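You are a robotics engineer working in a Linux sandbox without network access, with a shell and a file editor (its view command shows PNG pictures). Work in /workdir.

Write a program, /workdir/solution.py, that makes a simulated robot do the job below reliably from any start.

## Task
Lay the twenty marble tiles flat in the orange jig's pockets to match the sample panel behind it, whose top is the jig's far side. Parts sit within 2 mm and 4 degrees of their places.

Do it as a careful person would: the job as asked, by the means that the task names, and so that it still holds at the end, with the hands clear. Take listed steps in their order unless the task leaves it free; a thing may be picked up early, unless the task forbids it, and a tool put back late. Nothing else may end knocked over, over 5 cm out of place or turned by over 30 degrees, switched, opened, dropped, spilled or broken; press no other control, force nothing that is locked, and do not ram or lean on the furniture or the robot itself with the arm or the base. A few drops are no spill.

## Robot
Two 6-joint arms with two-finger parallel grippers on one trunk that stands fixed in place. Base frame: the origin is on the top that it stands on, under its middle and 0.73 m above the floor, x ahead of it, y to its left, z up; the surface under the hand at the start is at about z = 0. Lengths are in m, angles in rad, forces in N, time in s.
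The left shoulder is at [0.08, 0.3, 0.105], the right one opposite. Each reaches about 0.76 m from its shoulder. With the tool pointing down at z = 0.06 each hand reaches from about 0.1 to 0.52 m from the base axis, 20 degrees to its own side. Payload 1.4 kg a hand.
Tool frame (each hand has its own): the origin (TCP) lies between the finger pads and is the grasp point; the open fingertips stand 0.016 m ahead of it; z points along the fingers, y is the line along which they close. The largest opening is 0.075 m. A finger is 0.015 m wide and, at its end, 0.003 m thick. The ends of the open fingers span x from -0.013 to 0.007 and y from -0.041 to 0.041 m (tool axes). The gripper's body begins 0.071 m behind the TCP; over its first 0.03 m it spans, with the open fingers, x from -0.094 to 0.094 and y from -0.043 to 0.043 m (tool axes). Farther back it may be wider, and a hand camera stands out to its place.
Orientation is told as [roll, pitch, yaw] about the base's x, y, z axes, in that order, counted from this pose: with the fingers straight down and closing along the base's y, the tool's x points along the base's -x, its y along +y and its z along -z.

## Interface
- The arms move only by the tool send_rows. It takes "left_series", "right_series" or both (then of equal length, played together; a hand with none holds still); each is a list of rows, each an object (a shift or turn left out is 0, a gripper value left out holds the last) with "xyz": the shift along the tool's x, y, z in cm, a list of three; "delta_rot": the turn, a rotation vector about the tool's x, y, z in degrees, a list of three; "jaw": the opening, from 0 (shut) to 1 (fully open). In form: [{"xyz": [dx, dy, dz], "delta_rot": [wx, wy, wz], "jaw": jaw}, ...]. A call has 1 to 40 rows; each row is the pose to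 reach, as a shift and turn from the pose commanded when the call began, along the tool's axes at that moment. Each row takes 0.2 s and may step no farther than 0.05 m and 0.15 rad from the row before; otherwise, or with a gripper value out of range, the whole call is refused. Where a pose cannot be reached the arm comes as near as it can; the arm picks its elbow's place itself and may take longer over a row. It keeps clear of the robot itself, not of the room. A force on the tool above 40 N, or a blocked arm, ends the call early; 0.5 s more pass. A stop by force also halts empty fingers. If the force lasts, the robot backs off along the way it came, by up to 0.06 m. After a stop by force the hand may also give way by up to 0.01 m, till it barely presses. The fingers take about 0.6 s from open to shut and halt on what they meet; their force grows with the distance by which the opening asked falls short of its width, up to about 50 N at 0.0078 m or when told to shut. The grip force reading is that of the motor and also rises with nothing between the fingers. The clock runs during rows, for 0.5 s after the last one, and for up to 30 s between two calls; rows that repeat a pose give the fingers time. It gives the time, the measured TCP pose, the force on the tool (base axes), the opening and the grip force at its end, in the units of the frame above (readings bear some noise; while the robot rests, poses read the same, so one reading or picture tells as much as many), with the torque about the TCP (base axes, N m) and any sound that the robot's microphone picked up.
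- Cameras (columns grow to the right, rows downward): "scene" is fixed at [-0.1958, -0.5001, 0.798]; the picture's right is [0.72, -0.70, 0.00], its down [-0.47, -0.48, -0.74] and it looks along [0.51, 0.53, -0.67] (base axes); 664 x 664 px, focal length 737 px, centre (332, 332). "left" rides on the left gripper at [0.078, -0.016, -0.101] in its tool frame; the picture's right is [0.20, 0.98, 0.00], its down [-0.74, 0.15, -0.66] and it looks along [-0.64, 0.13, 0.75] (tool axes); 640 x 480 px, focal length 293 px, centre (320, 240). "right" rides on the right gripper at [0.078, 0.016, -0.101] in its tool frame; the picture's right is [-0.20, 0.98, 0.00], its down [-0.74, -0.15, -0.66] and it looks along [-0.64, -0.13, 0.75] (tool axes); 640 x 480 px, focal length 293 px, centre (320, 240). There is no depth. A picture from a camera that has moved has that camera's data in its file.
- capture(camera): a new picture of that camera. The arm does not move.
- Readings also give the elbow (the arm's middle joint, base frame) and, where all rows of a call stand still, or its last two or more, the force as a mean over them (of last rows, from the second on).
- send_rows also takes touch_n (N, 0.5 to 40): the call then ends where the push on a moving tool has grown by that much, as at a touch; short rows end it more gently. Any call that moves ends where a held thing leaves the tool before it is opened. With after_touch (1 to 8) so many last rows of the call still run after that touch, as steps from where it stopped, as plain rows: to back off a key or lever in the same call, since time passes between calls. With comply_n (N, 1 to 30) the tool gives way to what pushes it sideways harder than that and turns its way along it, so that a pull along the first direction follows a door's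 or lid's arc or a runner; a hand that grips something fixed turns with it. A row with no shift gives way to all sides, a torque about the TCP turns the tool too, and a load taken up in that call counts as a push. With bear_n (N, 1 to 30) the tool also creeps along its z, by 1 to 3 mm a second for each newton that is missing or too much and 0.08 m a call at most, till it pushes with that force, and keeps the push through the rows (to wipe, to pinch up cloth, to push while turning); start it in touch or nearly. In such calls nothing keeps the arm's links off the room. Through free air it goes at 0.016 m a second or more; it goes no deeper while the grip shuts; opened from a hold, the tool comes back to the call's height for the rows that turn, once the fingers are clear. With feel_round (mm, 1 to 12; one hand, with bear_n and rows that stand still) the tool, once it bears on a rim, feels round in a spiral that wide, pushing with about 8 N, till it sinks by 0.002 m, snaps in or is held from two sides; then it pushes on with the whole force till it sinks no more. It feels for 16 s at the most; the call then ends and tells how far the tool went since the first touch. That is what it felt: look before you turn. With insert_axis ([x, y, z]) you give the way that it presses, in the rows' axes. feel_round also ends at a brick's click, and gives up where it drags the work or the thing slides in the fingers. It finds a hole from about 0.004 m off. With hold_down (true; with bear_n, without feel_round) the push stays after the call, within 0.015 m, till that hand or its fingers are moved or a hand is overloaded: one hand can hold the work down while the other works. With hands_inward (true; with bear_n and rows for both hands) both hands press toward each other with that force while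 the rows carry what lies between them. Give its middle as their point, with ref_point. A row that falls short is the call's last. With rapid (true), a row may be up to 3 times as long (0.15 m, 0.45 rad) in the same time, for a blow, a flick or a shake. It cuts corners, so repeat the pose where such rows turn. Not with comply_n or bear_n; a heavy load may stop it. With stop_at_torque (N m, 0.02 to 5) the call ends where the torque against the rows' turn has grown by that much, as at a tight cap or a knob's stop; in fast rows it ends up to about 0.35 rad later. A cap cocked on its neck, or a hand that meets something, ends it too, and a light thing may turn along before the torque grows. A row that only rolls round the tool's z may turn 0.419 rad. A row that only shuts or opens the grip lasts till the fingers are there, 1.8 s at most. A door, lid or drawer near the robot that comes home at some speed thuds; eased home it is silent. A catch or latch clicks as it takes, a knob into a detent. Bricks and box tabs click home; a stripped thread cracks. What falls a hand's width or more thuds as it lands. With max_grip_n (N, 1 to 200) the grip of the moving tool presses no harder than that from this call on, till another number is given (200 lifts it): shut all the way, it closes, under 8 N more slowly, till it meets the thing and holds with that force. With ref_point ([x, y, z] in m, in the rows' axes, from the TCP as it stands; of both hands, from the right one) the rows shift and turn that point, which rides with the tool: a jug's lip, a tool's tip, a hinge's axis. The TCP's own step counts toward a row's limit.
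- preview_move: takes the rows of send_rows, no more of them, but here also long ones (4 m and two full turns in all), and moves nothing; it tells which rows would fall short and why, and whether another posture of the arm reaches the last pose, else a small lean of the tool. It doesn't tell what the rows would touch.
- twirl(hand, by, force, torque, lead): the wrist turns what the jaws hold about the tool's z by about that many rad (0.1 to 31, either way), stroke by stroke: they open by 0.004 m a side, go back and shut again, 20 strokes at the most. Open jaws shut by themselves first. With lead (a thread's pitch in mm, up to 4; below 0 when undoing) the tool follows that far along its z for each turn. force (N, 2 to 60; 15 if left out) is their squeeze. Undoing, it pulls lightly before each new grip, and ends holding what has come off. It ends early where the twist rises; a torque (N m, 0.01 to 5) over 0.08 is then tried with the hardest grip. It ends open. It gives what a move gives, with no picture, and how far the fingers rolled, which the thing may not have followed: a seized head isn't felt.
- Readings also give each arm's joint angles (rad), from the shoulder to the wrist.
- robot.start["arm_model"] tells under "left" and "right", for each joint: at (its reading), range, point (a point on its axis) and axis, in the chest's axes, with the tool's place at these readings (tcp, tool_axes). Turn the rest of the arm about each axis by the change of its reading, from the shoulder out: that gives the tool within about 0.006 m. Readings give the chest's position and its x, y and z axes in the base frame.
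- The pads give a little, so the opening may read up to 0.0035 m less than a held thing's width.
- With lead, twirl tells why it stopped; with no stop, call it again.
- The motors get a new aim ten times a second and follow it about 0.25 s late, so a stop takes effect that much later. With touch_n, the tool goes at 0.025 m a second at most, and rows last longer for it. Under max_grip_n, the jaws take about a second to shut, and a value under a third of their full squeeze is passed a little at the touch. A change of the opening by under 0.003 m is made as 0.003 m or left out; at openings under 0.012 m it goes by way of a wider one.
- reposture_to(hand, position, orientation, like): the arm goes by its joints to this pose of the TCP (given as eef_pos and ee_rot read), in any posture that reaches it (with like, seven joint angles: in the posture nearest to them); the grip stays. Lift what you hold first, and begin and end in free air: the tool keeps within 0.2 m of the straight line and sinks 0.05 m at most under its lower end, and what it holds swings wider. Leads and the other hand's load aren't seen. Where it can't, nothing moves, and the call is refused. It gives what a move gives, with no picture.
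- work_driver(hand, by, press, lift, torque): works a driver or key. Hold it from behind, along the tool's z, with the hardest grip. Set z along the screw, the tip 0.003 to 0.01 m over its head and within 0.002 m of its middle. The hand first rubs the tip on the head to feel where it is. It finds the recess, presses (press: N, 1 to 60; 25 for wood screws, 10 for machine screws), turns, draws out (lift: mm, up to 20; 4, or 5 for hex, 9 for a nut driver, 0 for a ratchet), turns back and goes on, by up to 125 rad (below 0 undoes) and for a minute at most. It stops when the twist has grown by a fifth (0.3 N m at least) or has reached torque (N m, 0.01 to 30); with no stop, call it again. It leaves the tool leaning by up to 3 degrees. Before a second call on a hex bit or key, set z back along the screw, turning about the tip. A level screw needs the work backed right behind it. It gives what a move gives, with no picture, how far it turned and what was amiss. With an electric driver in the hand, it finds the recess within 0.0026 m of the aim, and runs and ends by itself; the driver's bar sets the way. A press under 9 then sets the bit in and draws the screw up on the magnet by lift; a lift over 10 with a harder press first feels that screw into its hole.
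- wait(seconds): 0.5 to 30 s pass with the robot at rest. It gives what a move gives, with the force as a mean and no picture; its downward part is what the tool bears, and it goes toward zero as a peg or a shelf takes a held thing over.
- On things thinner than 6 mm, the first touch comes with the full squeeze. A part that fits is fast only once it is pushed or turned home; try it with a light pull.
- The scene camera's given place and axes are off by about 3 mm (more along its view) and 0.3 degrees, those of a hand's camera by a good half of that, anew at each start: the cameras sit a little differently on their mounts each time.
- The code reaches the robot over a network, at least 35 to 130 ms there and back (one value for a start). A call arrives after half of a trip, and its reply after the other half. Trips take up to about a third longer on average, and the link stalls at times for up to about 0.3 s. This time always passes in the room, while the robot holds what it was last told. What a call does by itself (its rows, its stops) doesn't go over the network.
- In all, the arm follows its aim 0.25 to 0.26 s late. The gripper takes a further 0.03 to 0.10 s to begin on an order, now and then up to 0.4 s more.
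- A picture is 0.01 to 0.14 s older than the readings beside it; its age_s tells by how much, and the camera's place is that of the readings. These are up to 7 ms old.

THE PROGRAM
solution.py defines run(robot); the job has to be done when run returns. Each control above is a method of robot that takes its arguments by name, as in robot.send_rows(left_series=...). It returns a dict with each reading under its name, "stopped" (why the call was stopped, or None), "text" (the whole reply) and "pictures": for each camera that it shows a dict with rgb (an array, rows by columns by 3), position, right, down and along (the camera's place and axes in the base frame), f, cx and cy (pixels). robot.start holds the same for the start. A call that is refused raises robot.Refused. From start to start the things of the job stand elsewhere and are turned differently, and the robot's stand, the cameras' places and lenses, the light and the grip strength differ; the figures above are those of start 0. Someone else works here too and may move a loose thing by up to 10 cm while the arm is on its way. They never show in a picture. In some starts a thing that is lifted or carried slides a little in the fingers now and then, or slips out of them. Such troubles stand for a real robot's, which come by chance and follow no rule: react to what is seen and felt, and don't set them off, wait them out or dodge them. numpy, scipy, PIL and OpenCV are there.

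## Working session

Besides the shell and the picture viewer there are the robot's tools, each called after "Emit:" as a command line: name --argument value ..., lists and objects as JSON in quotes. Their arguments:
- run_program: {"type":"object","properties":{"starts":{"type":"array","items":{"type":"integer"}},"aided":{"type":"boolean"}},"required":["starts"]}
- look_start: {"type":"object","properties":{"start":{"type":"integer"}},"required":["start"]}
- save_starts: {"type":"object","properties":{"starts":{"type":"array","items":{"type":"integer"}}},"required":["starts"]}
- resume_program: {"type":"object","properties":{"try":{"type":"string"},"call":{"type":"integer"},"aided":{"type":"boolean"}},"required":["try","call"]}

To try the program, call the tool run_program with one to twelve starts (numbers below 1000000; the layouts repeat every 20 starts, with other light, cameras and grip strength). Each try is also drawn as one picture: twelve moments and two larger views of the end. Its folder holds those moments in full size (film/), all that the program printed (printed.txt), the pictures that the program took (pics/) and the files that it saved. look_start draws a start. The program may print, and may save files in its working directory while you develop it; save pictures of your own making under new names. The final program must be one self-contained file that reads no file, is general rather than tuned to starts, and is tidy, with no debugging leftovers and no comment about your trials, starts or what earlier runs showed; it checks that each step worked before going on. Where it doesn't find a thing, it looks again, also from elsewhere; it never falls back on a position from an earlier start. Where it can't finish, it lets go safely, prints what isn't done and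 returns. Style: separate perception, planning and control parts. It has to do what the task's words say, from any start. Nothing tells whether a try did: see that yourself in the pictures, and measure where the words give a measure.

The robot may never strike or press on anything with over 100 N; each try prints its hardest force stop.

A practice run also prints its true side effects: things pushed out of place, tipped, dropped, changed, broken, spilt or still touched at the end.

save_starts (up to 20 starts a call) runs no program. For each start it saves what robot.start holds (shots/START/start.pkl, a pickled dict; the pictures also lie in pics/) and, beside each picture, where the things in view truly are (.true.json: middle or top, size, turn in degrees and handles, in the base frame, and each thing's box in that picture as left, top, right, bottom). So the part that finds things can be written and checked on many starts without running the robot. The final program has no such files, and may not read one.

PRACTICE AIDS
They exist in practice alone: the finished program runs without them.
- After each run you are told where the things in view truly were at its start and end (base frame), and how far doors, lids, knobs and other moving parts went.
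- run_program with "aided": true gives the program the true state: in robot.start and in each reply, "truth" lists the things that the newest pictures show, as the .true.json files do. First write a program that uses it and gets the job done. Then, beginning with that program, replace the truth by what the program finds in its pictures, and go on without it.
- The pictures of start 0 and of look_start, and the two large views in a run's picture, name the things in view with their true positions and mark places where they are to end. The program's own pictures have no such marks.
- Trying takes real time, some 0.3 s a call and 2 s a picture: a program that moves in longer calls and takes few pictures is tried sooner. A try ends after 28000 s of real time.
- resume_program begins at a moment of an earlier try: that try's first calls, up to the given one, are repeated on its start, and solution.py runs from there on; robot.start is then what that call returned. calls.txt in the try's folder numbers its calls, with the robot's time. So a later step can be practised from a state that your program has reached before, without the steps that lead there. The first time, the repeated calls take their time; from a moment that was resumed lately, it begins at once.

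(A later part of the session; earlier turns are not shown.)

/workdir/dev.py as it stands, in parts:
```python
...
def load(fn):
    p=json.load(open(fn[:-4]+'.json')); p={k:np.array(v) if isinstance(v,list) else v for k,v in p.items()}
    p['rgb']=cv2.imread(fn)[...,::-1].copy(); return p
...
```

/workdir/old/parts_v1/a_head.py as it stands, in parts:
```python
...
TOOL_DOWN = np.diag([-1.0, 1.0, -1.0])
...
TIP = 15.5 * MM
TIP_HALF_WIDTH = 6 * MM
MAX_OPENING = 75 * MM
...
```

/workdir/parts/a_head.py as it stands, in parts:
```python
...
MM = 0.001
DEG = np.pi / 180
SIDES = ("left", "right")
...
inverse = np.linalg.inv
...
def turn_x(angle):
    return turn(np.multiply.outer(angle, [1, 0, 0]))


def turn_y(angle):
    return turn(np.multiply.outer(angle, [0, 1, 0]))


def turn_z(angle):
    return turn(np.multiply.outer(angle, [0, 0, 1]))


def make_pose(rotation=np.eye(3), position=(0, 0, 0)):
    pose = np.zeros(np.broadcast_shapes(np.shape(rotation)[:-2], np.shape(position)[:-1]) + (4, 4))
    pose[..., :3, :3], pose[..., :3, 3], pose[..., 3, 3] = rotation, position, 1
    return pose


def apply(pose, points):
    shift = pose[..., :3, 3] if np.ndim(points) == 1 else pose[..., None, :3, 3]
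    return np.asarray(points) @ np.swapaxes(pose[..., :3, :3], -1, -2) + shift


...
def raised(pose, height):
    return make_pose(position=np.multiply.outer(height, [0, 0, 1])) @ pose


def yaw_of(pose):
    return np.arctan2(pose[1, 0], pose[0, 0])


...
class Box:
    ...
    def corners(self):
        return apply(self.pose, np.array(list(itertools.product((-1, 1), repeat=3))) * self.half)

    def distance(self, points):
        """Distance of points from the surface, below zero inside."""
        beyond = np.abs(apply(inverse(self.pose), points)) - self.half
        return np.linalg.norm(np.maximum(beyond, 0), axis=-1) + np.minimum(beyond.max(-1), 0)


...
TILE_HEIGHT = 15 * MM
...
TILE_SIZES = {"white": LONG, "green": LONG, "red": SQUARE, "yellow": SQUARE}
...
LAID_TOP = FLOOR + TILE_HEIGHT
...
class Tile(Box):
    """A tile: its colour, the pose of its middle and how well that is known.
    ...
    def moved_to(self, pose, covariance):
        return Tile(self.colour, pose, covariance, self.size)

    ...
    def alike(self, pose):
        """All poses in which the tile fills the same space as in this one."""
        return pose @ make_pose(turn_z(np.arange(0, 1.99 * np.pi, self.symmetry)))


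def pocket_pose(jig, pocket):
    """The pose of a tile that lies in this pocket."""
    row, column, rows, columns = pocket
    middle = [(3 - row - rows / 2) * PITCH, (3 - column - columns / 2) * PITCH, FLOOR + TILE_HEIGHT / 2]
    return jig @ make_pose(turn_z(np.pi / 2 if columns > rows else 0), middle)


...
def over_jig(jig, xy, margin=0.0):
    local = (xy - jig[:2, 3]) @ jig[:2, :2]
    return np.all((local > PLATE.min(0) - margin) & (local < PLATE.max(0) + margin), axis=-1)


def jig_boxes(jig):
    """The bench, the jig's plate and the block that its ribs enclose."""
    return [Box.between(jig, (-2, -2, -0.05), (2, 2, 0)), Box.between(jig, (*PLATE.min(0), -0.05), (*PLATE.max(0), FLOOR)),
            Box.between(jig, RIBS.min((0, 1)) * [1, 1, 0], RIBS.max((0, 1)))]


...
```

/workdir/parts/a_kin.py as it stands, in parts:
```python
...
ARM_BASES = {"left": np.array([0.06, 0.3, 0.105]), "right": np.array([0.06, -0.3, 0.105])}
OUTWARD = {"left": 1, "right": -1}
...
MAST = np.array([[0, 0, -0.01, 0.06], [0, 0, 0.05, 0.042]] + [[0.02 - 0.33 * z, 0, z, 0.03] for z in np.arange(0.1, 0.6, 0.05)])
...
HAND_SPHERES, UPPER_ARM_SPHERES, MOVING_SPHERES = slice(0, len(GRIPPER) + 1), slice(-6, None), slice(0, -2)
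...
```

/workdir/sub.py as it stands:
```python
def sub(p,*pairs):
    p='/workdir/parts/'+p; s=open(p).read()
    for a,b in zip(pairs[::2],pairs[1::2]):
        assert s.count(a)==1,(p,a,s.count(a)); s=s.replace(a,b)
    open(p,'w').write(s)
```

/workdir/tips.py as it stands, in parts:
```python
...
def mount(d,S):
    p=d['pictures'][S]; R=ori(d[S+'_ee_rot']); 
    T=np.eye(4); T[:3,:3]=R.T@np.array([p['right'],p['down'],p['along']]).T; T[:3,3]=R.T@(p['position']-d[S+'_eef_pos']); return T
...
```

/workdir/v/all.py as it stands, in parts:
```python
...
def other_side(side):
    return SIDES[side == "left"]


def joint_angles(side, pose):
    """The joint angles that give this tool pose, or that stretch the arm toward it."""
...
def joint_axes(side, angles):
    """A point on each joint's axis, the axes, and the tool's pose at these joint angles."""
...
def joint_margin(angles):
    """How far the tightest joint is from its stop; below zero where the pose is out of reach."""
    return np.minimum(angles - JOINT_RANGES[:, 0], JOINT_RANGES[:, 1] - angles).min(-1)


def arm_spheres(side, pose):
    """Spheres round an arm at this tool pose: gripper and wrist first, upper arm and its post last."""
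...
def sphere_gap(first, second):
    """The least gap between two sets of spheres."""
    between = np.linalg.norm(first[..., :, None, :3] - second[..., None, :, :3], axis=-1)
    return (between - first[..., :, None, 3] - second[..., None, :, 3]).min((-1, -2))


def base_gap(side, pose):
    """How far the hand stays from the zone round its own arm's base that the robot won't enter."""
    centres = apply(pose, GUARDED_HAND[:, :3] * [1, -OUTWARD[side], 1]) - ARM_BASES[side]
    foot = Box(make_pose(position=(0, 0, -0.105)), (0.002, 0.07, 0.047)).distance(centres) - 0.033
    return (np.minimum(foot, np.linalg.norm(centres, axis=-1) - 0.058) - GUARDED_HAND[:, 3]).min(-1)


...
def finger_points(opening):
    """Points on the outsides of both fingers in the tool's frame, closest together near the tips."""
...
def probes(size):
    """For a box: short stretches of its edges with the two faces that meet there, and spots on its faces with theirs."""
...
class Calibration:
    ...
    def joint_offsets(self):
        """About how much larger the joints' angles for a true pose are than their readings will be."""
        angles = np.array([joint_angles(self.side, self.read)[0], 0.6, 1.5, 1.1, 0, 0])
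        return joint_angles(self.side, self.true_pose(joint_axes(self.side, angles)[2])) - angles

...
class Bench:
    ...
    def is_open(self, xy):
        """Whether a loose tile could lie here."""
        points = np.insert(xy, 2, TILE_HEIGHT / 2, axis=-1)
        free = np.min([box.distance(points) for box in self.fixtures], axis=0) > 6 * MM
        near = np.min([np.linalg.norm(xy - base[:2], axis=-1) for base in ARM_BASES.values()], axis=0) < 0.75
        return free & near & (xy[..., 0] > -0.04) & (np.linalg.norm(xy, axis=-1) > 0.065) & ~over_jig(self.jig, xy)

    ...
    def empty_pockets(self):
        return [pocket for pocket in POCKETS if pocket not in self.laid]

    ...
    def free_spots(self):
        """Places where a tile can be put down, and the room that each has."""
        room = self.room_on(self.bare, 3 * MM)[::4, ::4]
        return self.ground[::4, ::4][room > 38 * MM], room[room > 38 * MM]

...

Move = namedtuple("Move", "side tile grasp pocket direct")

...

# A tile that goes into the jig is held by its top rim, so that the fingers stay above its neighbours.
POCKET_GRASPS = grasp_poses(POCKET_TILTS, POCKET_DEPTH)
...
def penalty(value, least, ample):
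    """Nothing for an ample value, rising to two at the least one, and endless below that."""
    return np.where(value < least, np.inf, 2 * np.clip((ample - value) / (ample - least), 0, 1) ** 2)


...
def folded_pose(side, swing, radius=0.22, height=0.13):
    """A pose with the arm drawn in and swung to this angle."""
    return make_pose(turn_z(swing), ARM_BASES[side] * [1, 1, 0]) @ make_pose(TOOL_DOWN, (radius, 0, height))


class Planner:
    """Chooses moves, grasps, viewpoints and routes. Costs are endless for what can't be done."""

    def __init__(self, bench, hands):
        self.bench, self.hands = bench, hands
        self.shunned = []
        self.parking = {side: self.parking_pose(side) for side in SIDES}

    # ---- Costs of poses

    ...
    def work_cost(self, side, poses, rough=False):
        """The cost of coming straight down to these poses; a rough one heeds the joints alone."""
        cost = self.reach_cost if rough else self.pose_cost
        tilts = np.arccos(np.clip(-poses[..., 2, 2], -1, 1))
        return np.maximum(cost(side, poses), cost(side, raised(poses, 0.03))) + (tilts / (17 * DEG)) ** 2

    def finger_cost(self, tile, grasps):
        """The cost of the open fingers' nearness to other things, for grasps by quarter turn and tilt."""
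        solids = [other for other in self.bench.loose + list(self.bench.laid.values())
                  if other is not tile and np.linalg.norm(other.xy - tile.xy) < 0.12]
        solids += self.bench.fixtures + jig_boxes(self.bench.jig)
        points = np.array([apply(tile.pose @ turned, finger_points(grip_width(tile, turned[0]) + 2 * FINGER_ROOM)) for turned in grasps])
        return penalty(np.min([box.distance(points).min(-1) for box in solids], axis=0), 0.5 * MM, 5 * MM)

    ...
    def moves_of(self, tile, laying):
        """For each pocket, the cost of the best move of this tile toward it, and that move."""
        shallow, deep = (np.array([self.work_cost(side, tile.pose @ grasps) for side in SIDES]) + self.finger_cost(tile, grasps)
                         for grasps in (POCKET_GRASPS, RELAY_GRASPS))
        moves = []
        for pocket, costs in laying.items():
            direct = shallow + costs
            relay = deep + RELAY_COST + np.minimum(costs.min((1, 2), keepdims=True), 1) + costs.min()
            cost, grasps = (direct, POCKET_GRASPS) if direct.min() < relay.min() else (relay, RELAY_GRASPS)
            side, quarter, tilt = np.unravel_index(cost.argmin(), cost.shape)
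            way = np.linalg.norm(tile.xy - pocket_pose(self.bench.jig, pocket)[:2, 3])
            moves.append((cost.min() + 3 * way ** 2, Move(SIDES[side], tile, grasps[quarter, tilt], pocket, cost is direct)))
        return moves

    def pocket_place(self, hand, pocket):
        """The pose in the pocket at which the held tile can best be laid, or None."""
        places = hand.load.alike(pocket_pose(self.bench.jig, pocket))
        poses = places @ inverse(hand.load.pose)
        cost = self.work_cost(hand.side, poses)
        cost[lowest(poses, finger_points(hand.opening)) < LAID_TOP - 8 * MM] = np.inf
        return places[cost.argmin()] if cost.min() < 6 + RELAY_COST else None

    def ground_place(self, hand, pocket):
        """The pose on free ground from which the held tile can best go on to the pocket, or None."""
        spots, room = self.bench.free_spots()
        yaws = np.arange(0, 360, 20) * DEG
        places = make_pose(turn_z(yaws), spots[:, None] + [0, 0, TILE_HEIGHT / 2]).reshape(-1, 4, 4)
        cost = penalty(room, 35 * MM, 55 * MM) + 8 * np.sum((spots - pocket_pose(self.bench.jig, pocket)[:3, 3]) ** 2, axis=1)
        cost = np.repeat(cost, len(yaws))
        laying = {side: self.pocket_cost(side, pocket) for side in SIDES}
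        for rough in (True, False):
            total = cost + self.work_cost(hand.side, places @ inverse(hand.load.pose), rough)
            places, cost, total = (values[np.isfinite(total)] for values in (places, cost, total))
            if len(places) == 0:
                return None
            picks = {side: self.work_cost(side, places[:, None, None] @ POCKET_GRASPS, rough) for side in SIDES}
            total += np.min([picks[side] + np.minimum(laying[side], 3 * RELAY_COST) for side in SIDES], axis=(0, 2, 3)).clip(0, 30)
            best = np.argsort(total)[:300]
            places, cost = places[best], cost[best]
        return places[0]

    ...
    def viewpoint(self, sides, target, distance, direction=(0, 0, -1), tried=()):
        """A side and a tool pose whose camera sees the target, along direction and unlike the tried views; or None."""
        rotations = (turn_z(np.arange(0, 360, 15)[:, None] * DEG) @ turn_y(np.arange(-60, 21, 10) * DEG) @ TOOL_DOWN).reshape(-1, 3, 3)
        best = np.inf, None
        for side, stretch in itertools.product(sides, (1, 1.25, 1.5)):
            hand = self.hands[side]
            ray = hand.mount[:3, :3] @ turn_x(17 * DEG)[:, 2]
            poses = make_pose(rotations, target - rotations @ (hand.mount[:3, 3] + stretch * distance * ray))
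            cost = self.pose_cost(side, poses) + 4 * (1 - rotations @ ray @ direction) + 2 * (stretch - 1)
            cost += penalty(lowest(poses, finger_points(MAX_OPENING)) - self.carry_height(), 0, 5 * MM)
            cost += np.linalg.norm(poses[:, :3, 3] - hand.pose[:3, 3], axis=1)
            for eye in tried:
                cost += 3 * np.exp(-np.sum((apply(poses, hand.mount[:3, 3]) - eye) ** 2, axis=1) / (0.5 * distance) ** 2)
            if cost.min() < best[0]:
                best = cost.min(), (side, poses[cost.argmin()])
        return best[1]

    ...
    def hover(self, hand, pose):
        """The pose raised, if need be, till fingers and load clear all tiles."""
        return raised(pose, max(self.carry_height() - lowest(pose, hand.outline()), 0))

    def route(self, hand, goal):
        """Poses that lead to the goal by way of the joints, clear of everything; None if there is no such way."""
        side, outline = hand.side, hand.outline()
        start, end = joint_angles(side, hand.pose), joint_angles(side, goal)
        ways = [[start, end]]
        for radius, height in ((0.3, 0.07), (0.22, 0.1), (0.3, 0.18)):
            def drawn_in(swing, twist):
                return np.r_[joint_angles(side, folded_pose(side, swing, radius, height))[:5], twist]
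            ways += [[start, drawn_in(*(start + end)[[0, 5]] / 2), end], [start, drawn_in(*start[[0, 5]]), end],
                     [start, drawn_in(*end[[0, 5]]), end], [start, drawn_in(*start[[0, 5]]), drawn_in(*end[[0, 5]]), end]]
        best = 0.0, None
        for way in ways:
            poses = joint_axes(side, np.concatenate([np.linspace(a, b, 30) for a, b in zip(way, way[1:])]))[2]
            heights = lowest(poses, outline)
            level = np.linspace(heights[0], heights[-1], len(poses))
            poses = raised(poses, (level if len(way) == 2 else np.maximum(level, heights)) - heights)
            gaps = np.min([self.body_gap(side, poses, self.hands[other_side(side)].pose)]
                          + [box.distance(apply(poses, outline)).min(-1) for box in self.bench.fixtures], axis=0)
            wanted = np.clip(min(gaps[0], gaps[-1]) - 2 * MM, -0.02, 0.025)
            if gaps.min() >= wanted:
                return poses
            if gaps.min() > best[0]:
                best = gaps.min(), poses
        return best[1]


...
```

```bash
cd /workdir && cat > parts/e_plan.py <<'E'


# ======================================================================================
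# Planning
# ======================================================================================

POCKET_DEPTH = 3.6 * MM
FINGER_ROOM = 7 * MM
PRESS_OPENING = 15 * MM
RELAY_COST, DRAG_COST, HOPELESS = 5.0, 14.0, 45.0
QUARTER_TURNS = np.arange(4) * np.pi / 2
SMALL_TILTS, ALL_TILTS = np.arange(-20, 21, 5) * DEG, np.arange(-40, 41, 5) * DEG

Move = namedtuple("Move", "side tile grasp pocket direct")
Drag = namedtuple("Drag", "side tile press shift")


def tool_poses(tile, yaws, tilts, depths):
    """Tool poses in a tile's frame, by yaw and tilt, with the fingertips so deep under its top."""
    rotation = turn_z(yaws[:, None]) @ turn_y(tilts) @ TOOL_DOWN
    return make_pose(rotation, np.multiply.outer(tile.half[2] - depths, [0, 0, 1]) - rotation @ [0, 0, TIP])


def rim_grasps(tile):
    """A tile that goes into the jig is held by its top rim, so that the fingers stay above its neighbours."""
    return tool_poses(tile, QUARTER_TURNS, SMALL_TILTS, POCKET_DEPTH)


def deep_grasps(tile):
    return tool_poses(tile, QUARTER_TURNS, ALL_TILTS, 11 * MM - TIP_HALF_WIDTH * np.abs(np.sin(ALL_TILTS)))


def presses(tile):
    """Poses in which the fingertips touch the tile's top."""
    return tool_poses(tile, np.arange(0, 360, 15) * DEG, ALL_TILTS, -TIP_HALF_WIDTH * np.abs(np.sin(ALL_TILTS))).reshape(-1, 4, 4)


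def grip_width(tile, grasp):
    return 2 * np.abs(grasp[:3, 1]) @ tile.half


def penalty(value, least, ample):
    """Nothing for an ample value, rising to two at the least one, and endless below that."""
    return np.where(value < least, np.inf, 2 * np.clip((ample - value) / (ample - least), 0, 1) ** 2)


def lowest(poses, points):
    return apply(poses, points)[..., 2].min(-1)


def folded_pose(side, swing, radius=0.22, height=0.13):
    """A pose with the arm drawn in and swung to this angle."""
    return make_pose(turn_z(swing), ARM_BASES[side] * [1, 1, 0]) @ make_pose(TOOL_DOWN, (radius, 0, height))


class Planner:
    """Chooses moves, grasps, viewpoints and routes. Costs are endless for what can't be done."""

    def __init__(self, bench, hands):
        self.bench, self.hands = bench, hands
        self.shunned = []
        self.parking = {side: self.parking_pose(side) for side in SIDES}

    # ---- Costs of poses

    def body_gap(self, side, poses, other):
        """How far the arm stays from the fixtures, the tiles' tops, the mast, itself and the other arm at its pose."""
        arm = arm_spheres(side, poses)
        moving, hand = arm[..., MOVING_SPHERES, :], arm[..., HAND_SPHERES, :]
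        gaps = [(box.distance(moving[..., :3]) - moving[..., 3]).min(-1) for box in self.bench.fixtures]
        tops = np.where(over_jig(self.bench.jig, hand[..., :2]), LAID_TOP, TILE_HEIGHT)
        gaps += [sphere_gap(moving, MAST), sphere_gap(hand, arm[..., UPPER_ARM_SPHERES, :]) + 5 * MM,
                 sphere_gap(moving, arm_spheres(other_side(side), other)) - 15 * MM,
                 (hand[..., 2] - hand[..., 3] - tops).min(-1) + 5 * MM]
        return np.min(gaps, axis=0)

    def read_angles(self, side, poses):
        return joint_angles(side, poses) - self.hands[side].calibration.joint_offsets()

    def reach_cost(self, side, poses):
        angles = self.read_angles(side, poses)
        return penalty(joint_margin(angles), 0.04, 0.2) + penalty(base_gap(side, joint_axes(side, angles)[2]), 3 * MM, 18 * MM)

    def pose_cost(self, side, poses):
        cost = self.reach_cost(side, poses)
        within = np.isfinite(cost)
        if within.any():
            cost[within] += penalty(self.body_gap(side, poses[within], self.parking[other_side(side)]), 5 * MM, 30 * MM)
        for pose in (pose for whose, pose in self.shunned if whose == side):
            cost += 6 * np.exp(-np.sum(((poses - pose)[..., :3, :] / [0.4, 0.4, 0.4, 0.04]) ** 2, axis=(-1, -2)))
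        return cost

    def work_cost(self, side, poses, rough=False):
        """The cost of coming straight down to these poses; a rough one heeds the joints alone."""
        cost = self.reach_cost if rough else self.pose_cost
        tilts = np.arccos(np.clip(-poses[..., 2, 2], -1, 1))
        return np.maximum(cost(side, poses), cost(side, raised(poses, 0.03))) + (tilts / (17 * DEG)) ** 2

    def finger_cost(self, tile, grasps):
        """The cost of the open fingers' nearness to other things, for grasps by quarter turn and tilt."""
        solids = [other for other in self.bench.tiles(tile) if np.linalg.norm(other.xy - tile.xy) < 0.12]
        solids += self.bench.fixtures + jig_boxes(self.bench.jig)
        points = np.array([apply(tile.pose @ turned, finger_points(grip_width(tile, turned[0]) + 2 * FINGER_ROOM)) for turned in grasps])
        return penalty(np.min([box.distance(points).min(-1) for box in solids], axis=0), 0.5 * MM, 5 * MM)

    def grasp_cost(self, tile, grasps):
        """The cost of taking the tile with these grasps, for each side."""
        return np.array([self.work_cost(side, tile.pose @ grasps) for side in SIDES]) + self.finger_cost(tile, grasps)

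    def pocket_cost(self, pocket):
        """The cost of laying this pocket's tile, for each side and rim grasp."""
        tile = Tile(self.bench.pattern[pocket], pocket_pose(self.bench.jig, pocket))
        return np.array([self.work_cost(side, tile.alike(tile.pose)[:, None, None] @ rim_grasps(tile)).min(0) for side in SIDES])

    # ---- Moves

    def next_move(self, active):
        """The best move or drag that brings a known tile toward an empty pocket, or None. Tiles on the jig go first."""
        moves = []
        for colour in TILE_SIZES:
            tiles = [tile for tile in self.bench.loose if tile.colour == colour]
            pockets = [pocket for pocket in self.bench.empty_pockets() if self.bench.pattern[pocket] == colour]
            if tiles and pockets:
                laying = {pocket: self.pocket_cost(pocket) for pocket in pockets}
                table = [self.moves_of(tile, laying) for tile in tiles]
                chosen = linear_sum_assignment(np.minimum([[cost for cost, _ in row] for row in table], 1e3))
                moves += [table[row][column] for row, column in zip(*chosen)]
        if all(cost > DRAG_COST for cost, _ in moves):
            moves += [self.drag_of(move.tile) for _, move in moves]
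        moves = [(cost + 1.5 * (move.side != active) - HOPELESS * over_jig(self.bench.jig, move.tile.xy, 15 * MM), move)
                 for cost, move in moves if cost < HOPELESS]
        return min(moves, key=lambda entry: entry[0], default=(0, None))[1]

    def moves_of(self, tile, laying):
        """For each pocket, the cost of the best move of this tile toward it, and that move."""
        rim, deep = rim_grasps(tile), deep_grasps(tile)
        by_rim, by_deep = self.grasp_cost(tile, rim), self.grasp_cost(tile, deep)
        if not tile.lies_flat:
            by_rim, by_deep = by_rim + np.inf, by_deep + RELAY_COST * np.abs(deep[..., 1, 1])
        moves = []
        for pocket, costs in laying.items():
            direct = by_rim + costs
            relay = by_deep + RELAY_COST + np.minimum(costs.min((1, 2), keepdims=True), 1) + costs.min()
            if over_jig(self.bench.jig, tile.xy, 15 * MM):
                relay = relay if relay.min() < HOPELESS else by_rim + RELAY_COST
            cost = direct if direct.min() < relay.min() else relay
            side, quarter, tilt = np.unravel_index(cost.argmin(), cost.shape)
            grasp = (deep if cost.shape == by_deep.shape else rim)[quarter, tilt]
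            way = np.linalg.norm(tile.xy - pocket_pose(self.bench.jig, pocket)[:2, 3])
            moves.append((cost.min() + 3 * way ** 2, Move(SIDES[side], tile, grasp, pocket, cost is direct)))
        return moves

    def press_on(self, tile, shift=np.zeros(3)):
        """The cost, the side and the pose in the tile's frame with which it is best pressed and shifted so far."""
        local = presses(tile)
        ends = (tile.pose @ local, make_pose(position=shift) @ tile.pose @ local)
        costs = np.array([np.max([self.work_cost(side, poses) for poses in ends], axis=0) for side in SIDES])
        side, best = np.unravel_index(costs.argmin(), costs.shape)
        return costs.min(), SIDES[side], local[best]

    def drag_of(self, tile):
        """The cost of the best drag of a tile that is hard to take, to where it is easier, and that drag."""
        solids = self.bench.tiles(tile) + self.bench.fixtures + jig_boxes(self.bench.jig)[1:]
        rim = apply(tile.pose, probes(tile.size)[2])
        best = np.inf, None
        for shift in turn_z(np.arange(0, 360, 30) * DEG)[:, :, 0] * 0.06:
            swept = np.concatenate([rim + share * shift for share in np.linspace(0.15, 1, 8)])
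            there = tile.moved_to(make_pose(position=shift) @ tile.pose, None)
            if self.bench.is_open(there.xy) and all(box.distance(swept).min() > 2 * MM for box in solids):
                cost, side, press = self.press_on(tile, shift)
                cost += DRAG_COST + min(self.grasp_cost(there, deep_grasps(there)).min(), 15)
                best = min(best, (cost, Drag(side, tile, press, shift)), key=lambda entry: entry[0])
        return best

    def pocket_place(self, hand, pocket):
        """The pose in the pocket at which the held tile can best be laid, or None."""
        if not hand.load.lies_flat or self.bench.is_covered(pocket):
            return None
        places = hand.load.alike(pocket_pose(self.bench.jig, pocket))
        poses = places @ inverse(hand.load.pose)
        cost = self.work_cost(hand.side, poses)
        cost[lowest(poses, finger_points(hand.opening)) < LAID_TOP - 8 * MM] = np.inf
        return places[cost.argmin()] if cost.min() < 6 + RELAY_COST else None

    def ground_place(self, hand, pocket):
        """The pose on free ground from which the held tile can best go on to the pocket, or None.

        A tile that stands on an edge is tipped, where the grasp allows, so that it falls flat.
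        """
        spots, room = self.bench.free_spots()
        tips = [0] if hand.load.lies_flat or abs(hand.load.pose[1, 1]) > 0.7 else [-45 * DEG, 45 * DEG]
        turns = (turn_z(np.arange(0, 360, 20)[:, None] * DEG) @ turn_x(tips)).reshape(-1, 3, 3)
        heights = np.abs(turns[:, 2]) @ hand.load.half
        places = make_pose(turns, spots[:, None] + np.outer(heights, [0, 0, 1])).reshape(-1, 4, 4)
        cost = penalty(room, 35 * MM, 55 * MM) + 8 * np.sum((spots - pocket_pose(self.bench.jig, pocket)[:3, 3]) ** 2, axis=1)
        cost = np.repeat(cost, len(turns))
        laying, rim = np.minimum(self.pocket_cost(pocket), 3 * RELAY_COST), rim_grasps(hand.load)
        for rough in (True, False):
            total = cost + self.work_cost(hand.side, places @ inverse(hand.load.pose), rough)
            places, cost, total = (values[np.isfinite(total)] for values in (places, cost, total))
            if len(places) == 0:
                return None
            level = make_pose(turn_z(yaw_of(places)), places[:, :3, 3])
            picks = np.array([self.work_cost(side, level[:, None, None] @ rim, rough) for side in SIDES])
            total += (picks + laying[:, None]).min((0, 2, 3)).clip(0, 30)
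            best = np.argsort(total)[:300]
            places, cost = places[best], cost[best]
        return places[0]

    # ---- Where to stand and look

    def parking_pose(self, side):
        poses = folded_pose(side, OUTWARD[side] * np.arange(70, -21, -10) * DEG)
        gaps = self.body_gap(side, poses, folded_pose(other_side(side), 0.0))
        return poses[np.argmax(np.minimum(gaps, 40 * MM))]

    def viewpoint(self, sides, target, distance, direction=(0, 0, -1), tried=()):
        """A side and a tool pose whose camera sees the target, along direction and unlike the tried views; or None."""
        rotations = (turn_z(np.arange(0, 360, 15)[:, None] * DEG) @ turn_y(np.arange(-60, 21, 10) * DEG) @ TOOL_DOWN).reshape(-1, 3, 3)
        best = np.inf, None
        for side, stretch in itertools.product(sides, (1, 1.25, 1.5)):
            hand = self.hands[side]
            ray = hand.mount[:3, :3] @ turn_x(17 * DEG)[:, 2]
            poses = make_pose(rotations, target - rotations @ (hand.mount[:3, 3] + stretch * distance * ray))
            cost = self.pose_cost(side, poses) + 4 * (1 - rotations @ ray @ direction) + 2 * (stretch - 1)
            cost += penalty(lowest(poses, finger_points(MAX_OPENING)) - self.carry_height(), 0, 20 * MM)
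            cost += np.linalg.norm(poses[:, :3, 3] - hand.pose[:3, 3], axis=1)
            for eye in tried:
                cost += 3 * np.exp(-np.sum((apply(poses, hand.mount[:3, 3]) - eye) ** 2, axis=1) / (0.5 * distance) ** 2)
            if cost.min() < best[0]:
                best = cost.min(), (side, poses[cost.argmin()])
        return best[1]

    # ---- Routes

    def carry_height(self):
        return max([LAID_TOP] + [tile.corners()[:, 2].max() for tile in self.bench.loose]) + 14 * MM

    def hover(self, hand, pose):
        """The pose raised, if need be, till fingers and load clear all tiles."""
        return raised(pose, max(self.carry_height() - lowest(pose, hand.outline()), 0))

    def route(self, hand, goal):
        """Poses that lead to the goal by way of the joints, clear of everything; None if there is no such way."""
        side, outline = hand.side, hand.outline()
        start, end = joint_angles(side, hand.pose), joint_angles(side, goal)
        ways = [[start, end]]
        for radius, height in ((0.3, 0.07), (0.22, 0.1), (0.3, 0.18)):
            def drawn_in(swing, twist):
                return np.r_[joint_angles(side, folded_pose(side, swing, radius, height))[:5], twist]
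            ways += [[start, drawn_in(*(start + end)[[0, 5]] / 2), end], [start, drawn_in(*start[[0, 5]]), end],
                     [start, drawn_in(*end[[0, 5]]), end], [start, drawn_in(*start[[0, 5]]), drawn_in(*end[[0, 5]]), end]]
        best = 0.0, None
        for way in ways:
            poses = joint_axes(side, np.concatenate([np.linspace(a, b, 30) for a, b in zip(way, way[1:])]))[2]
            heights = lowest(poses, outline)
            level = np.linspace(heights[0], heights[-1], len(poses))
            poses = raised(poses, (level if len(way) == 2 else np.maximum(level, heights)) - heights)
            gaps = np.min([self.body_gap(side, poses, self.hands[other_side(side)].pose),
                           base_gap(side, joint_axes(side, self.read_angles(side, poses))[2]) + 10 * MM]
                          + [box.distance(apply(poses, outline)).min(-1) for box in self.bench.fixtures], axis=0)
            wanted = np.clip(min(gaps[0], gaps[-1]) - 2 * MM, -0.02, 0.025)
            if gaps.min() >= wanted:
                return poses
            if gaps.min() > best[0]:
                best = gaps.min(), poses
        return best[1]
E
python3 - <<'E'
import sys; sys.path.insert(0,'/workdir')
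from sub import sub
sub('a_head.py','return np.arctan2(pose[1, 0], pose[0, 0])','return np.arctan2(pose[..., 1, 0], pose[..., 0, 0])')
E
```

```text
(no output)
```

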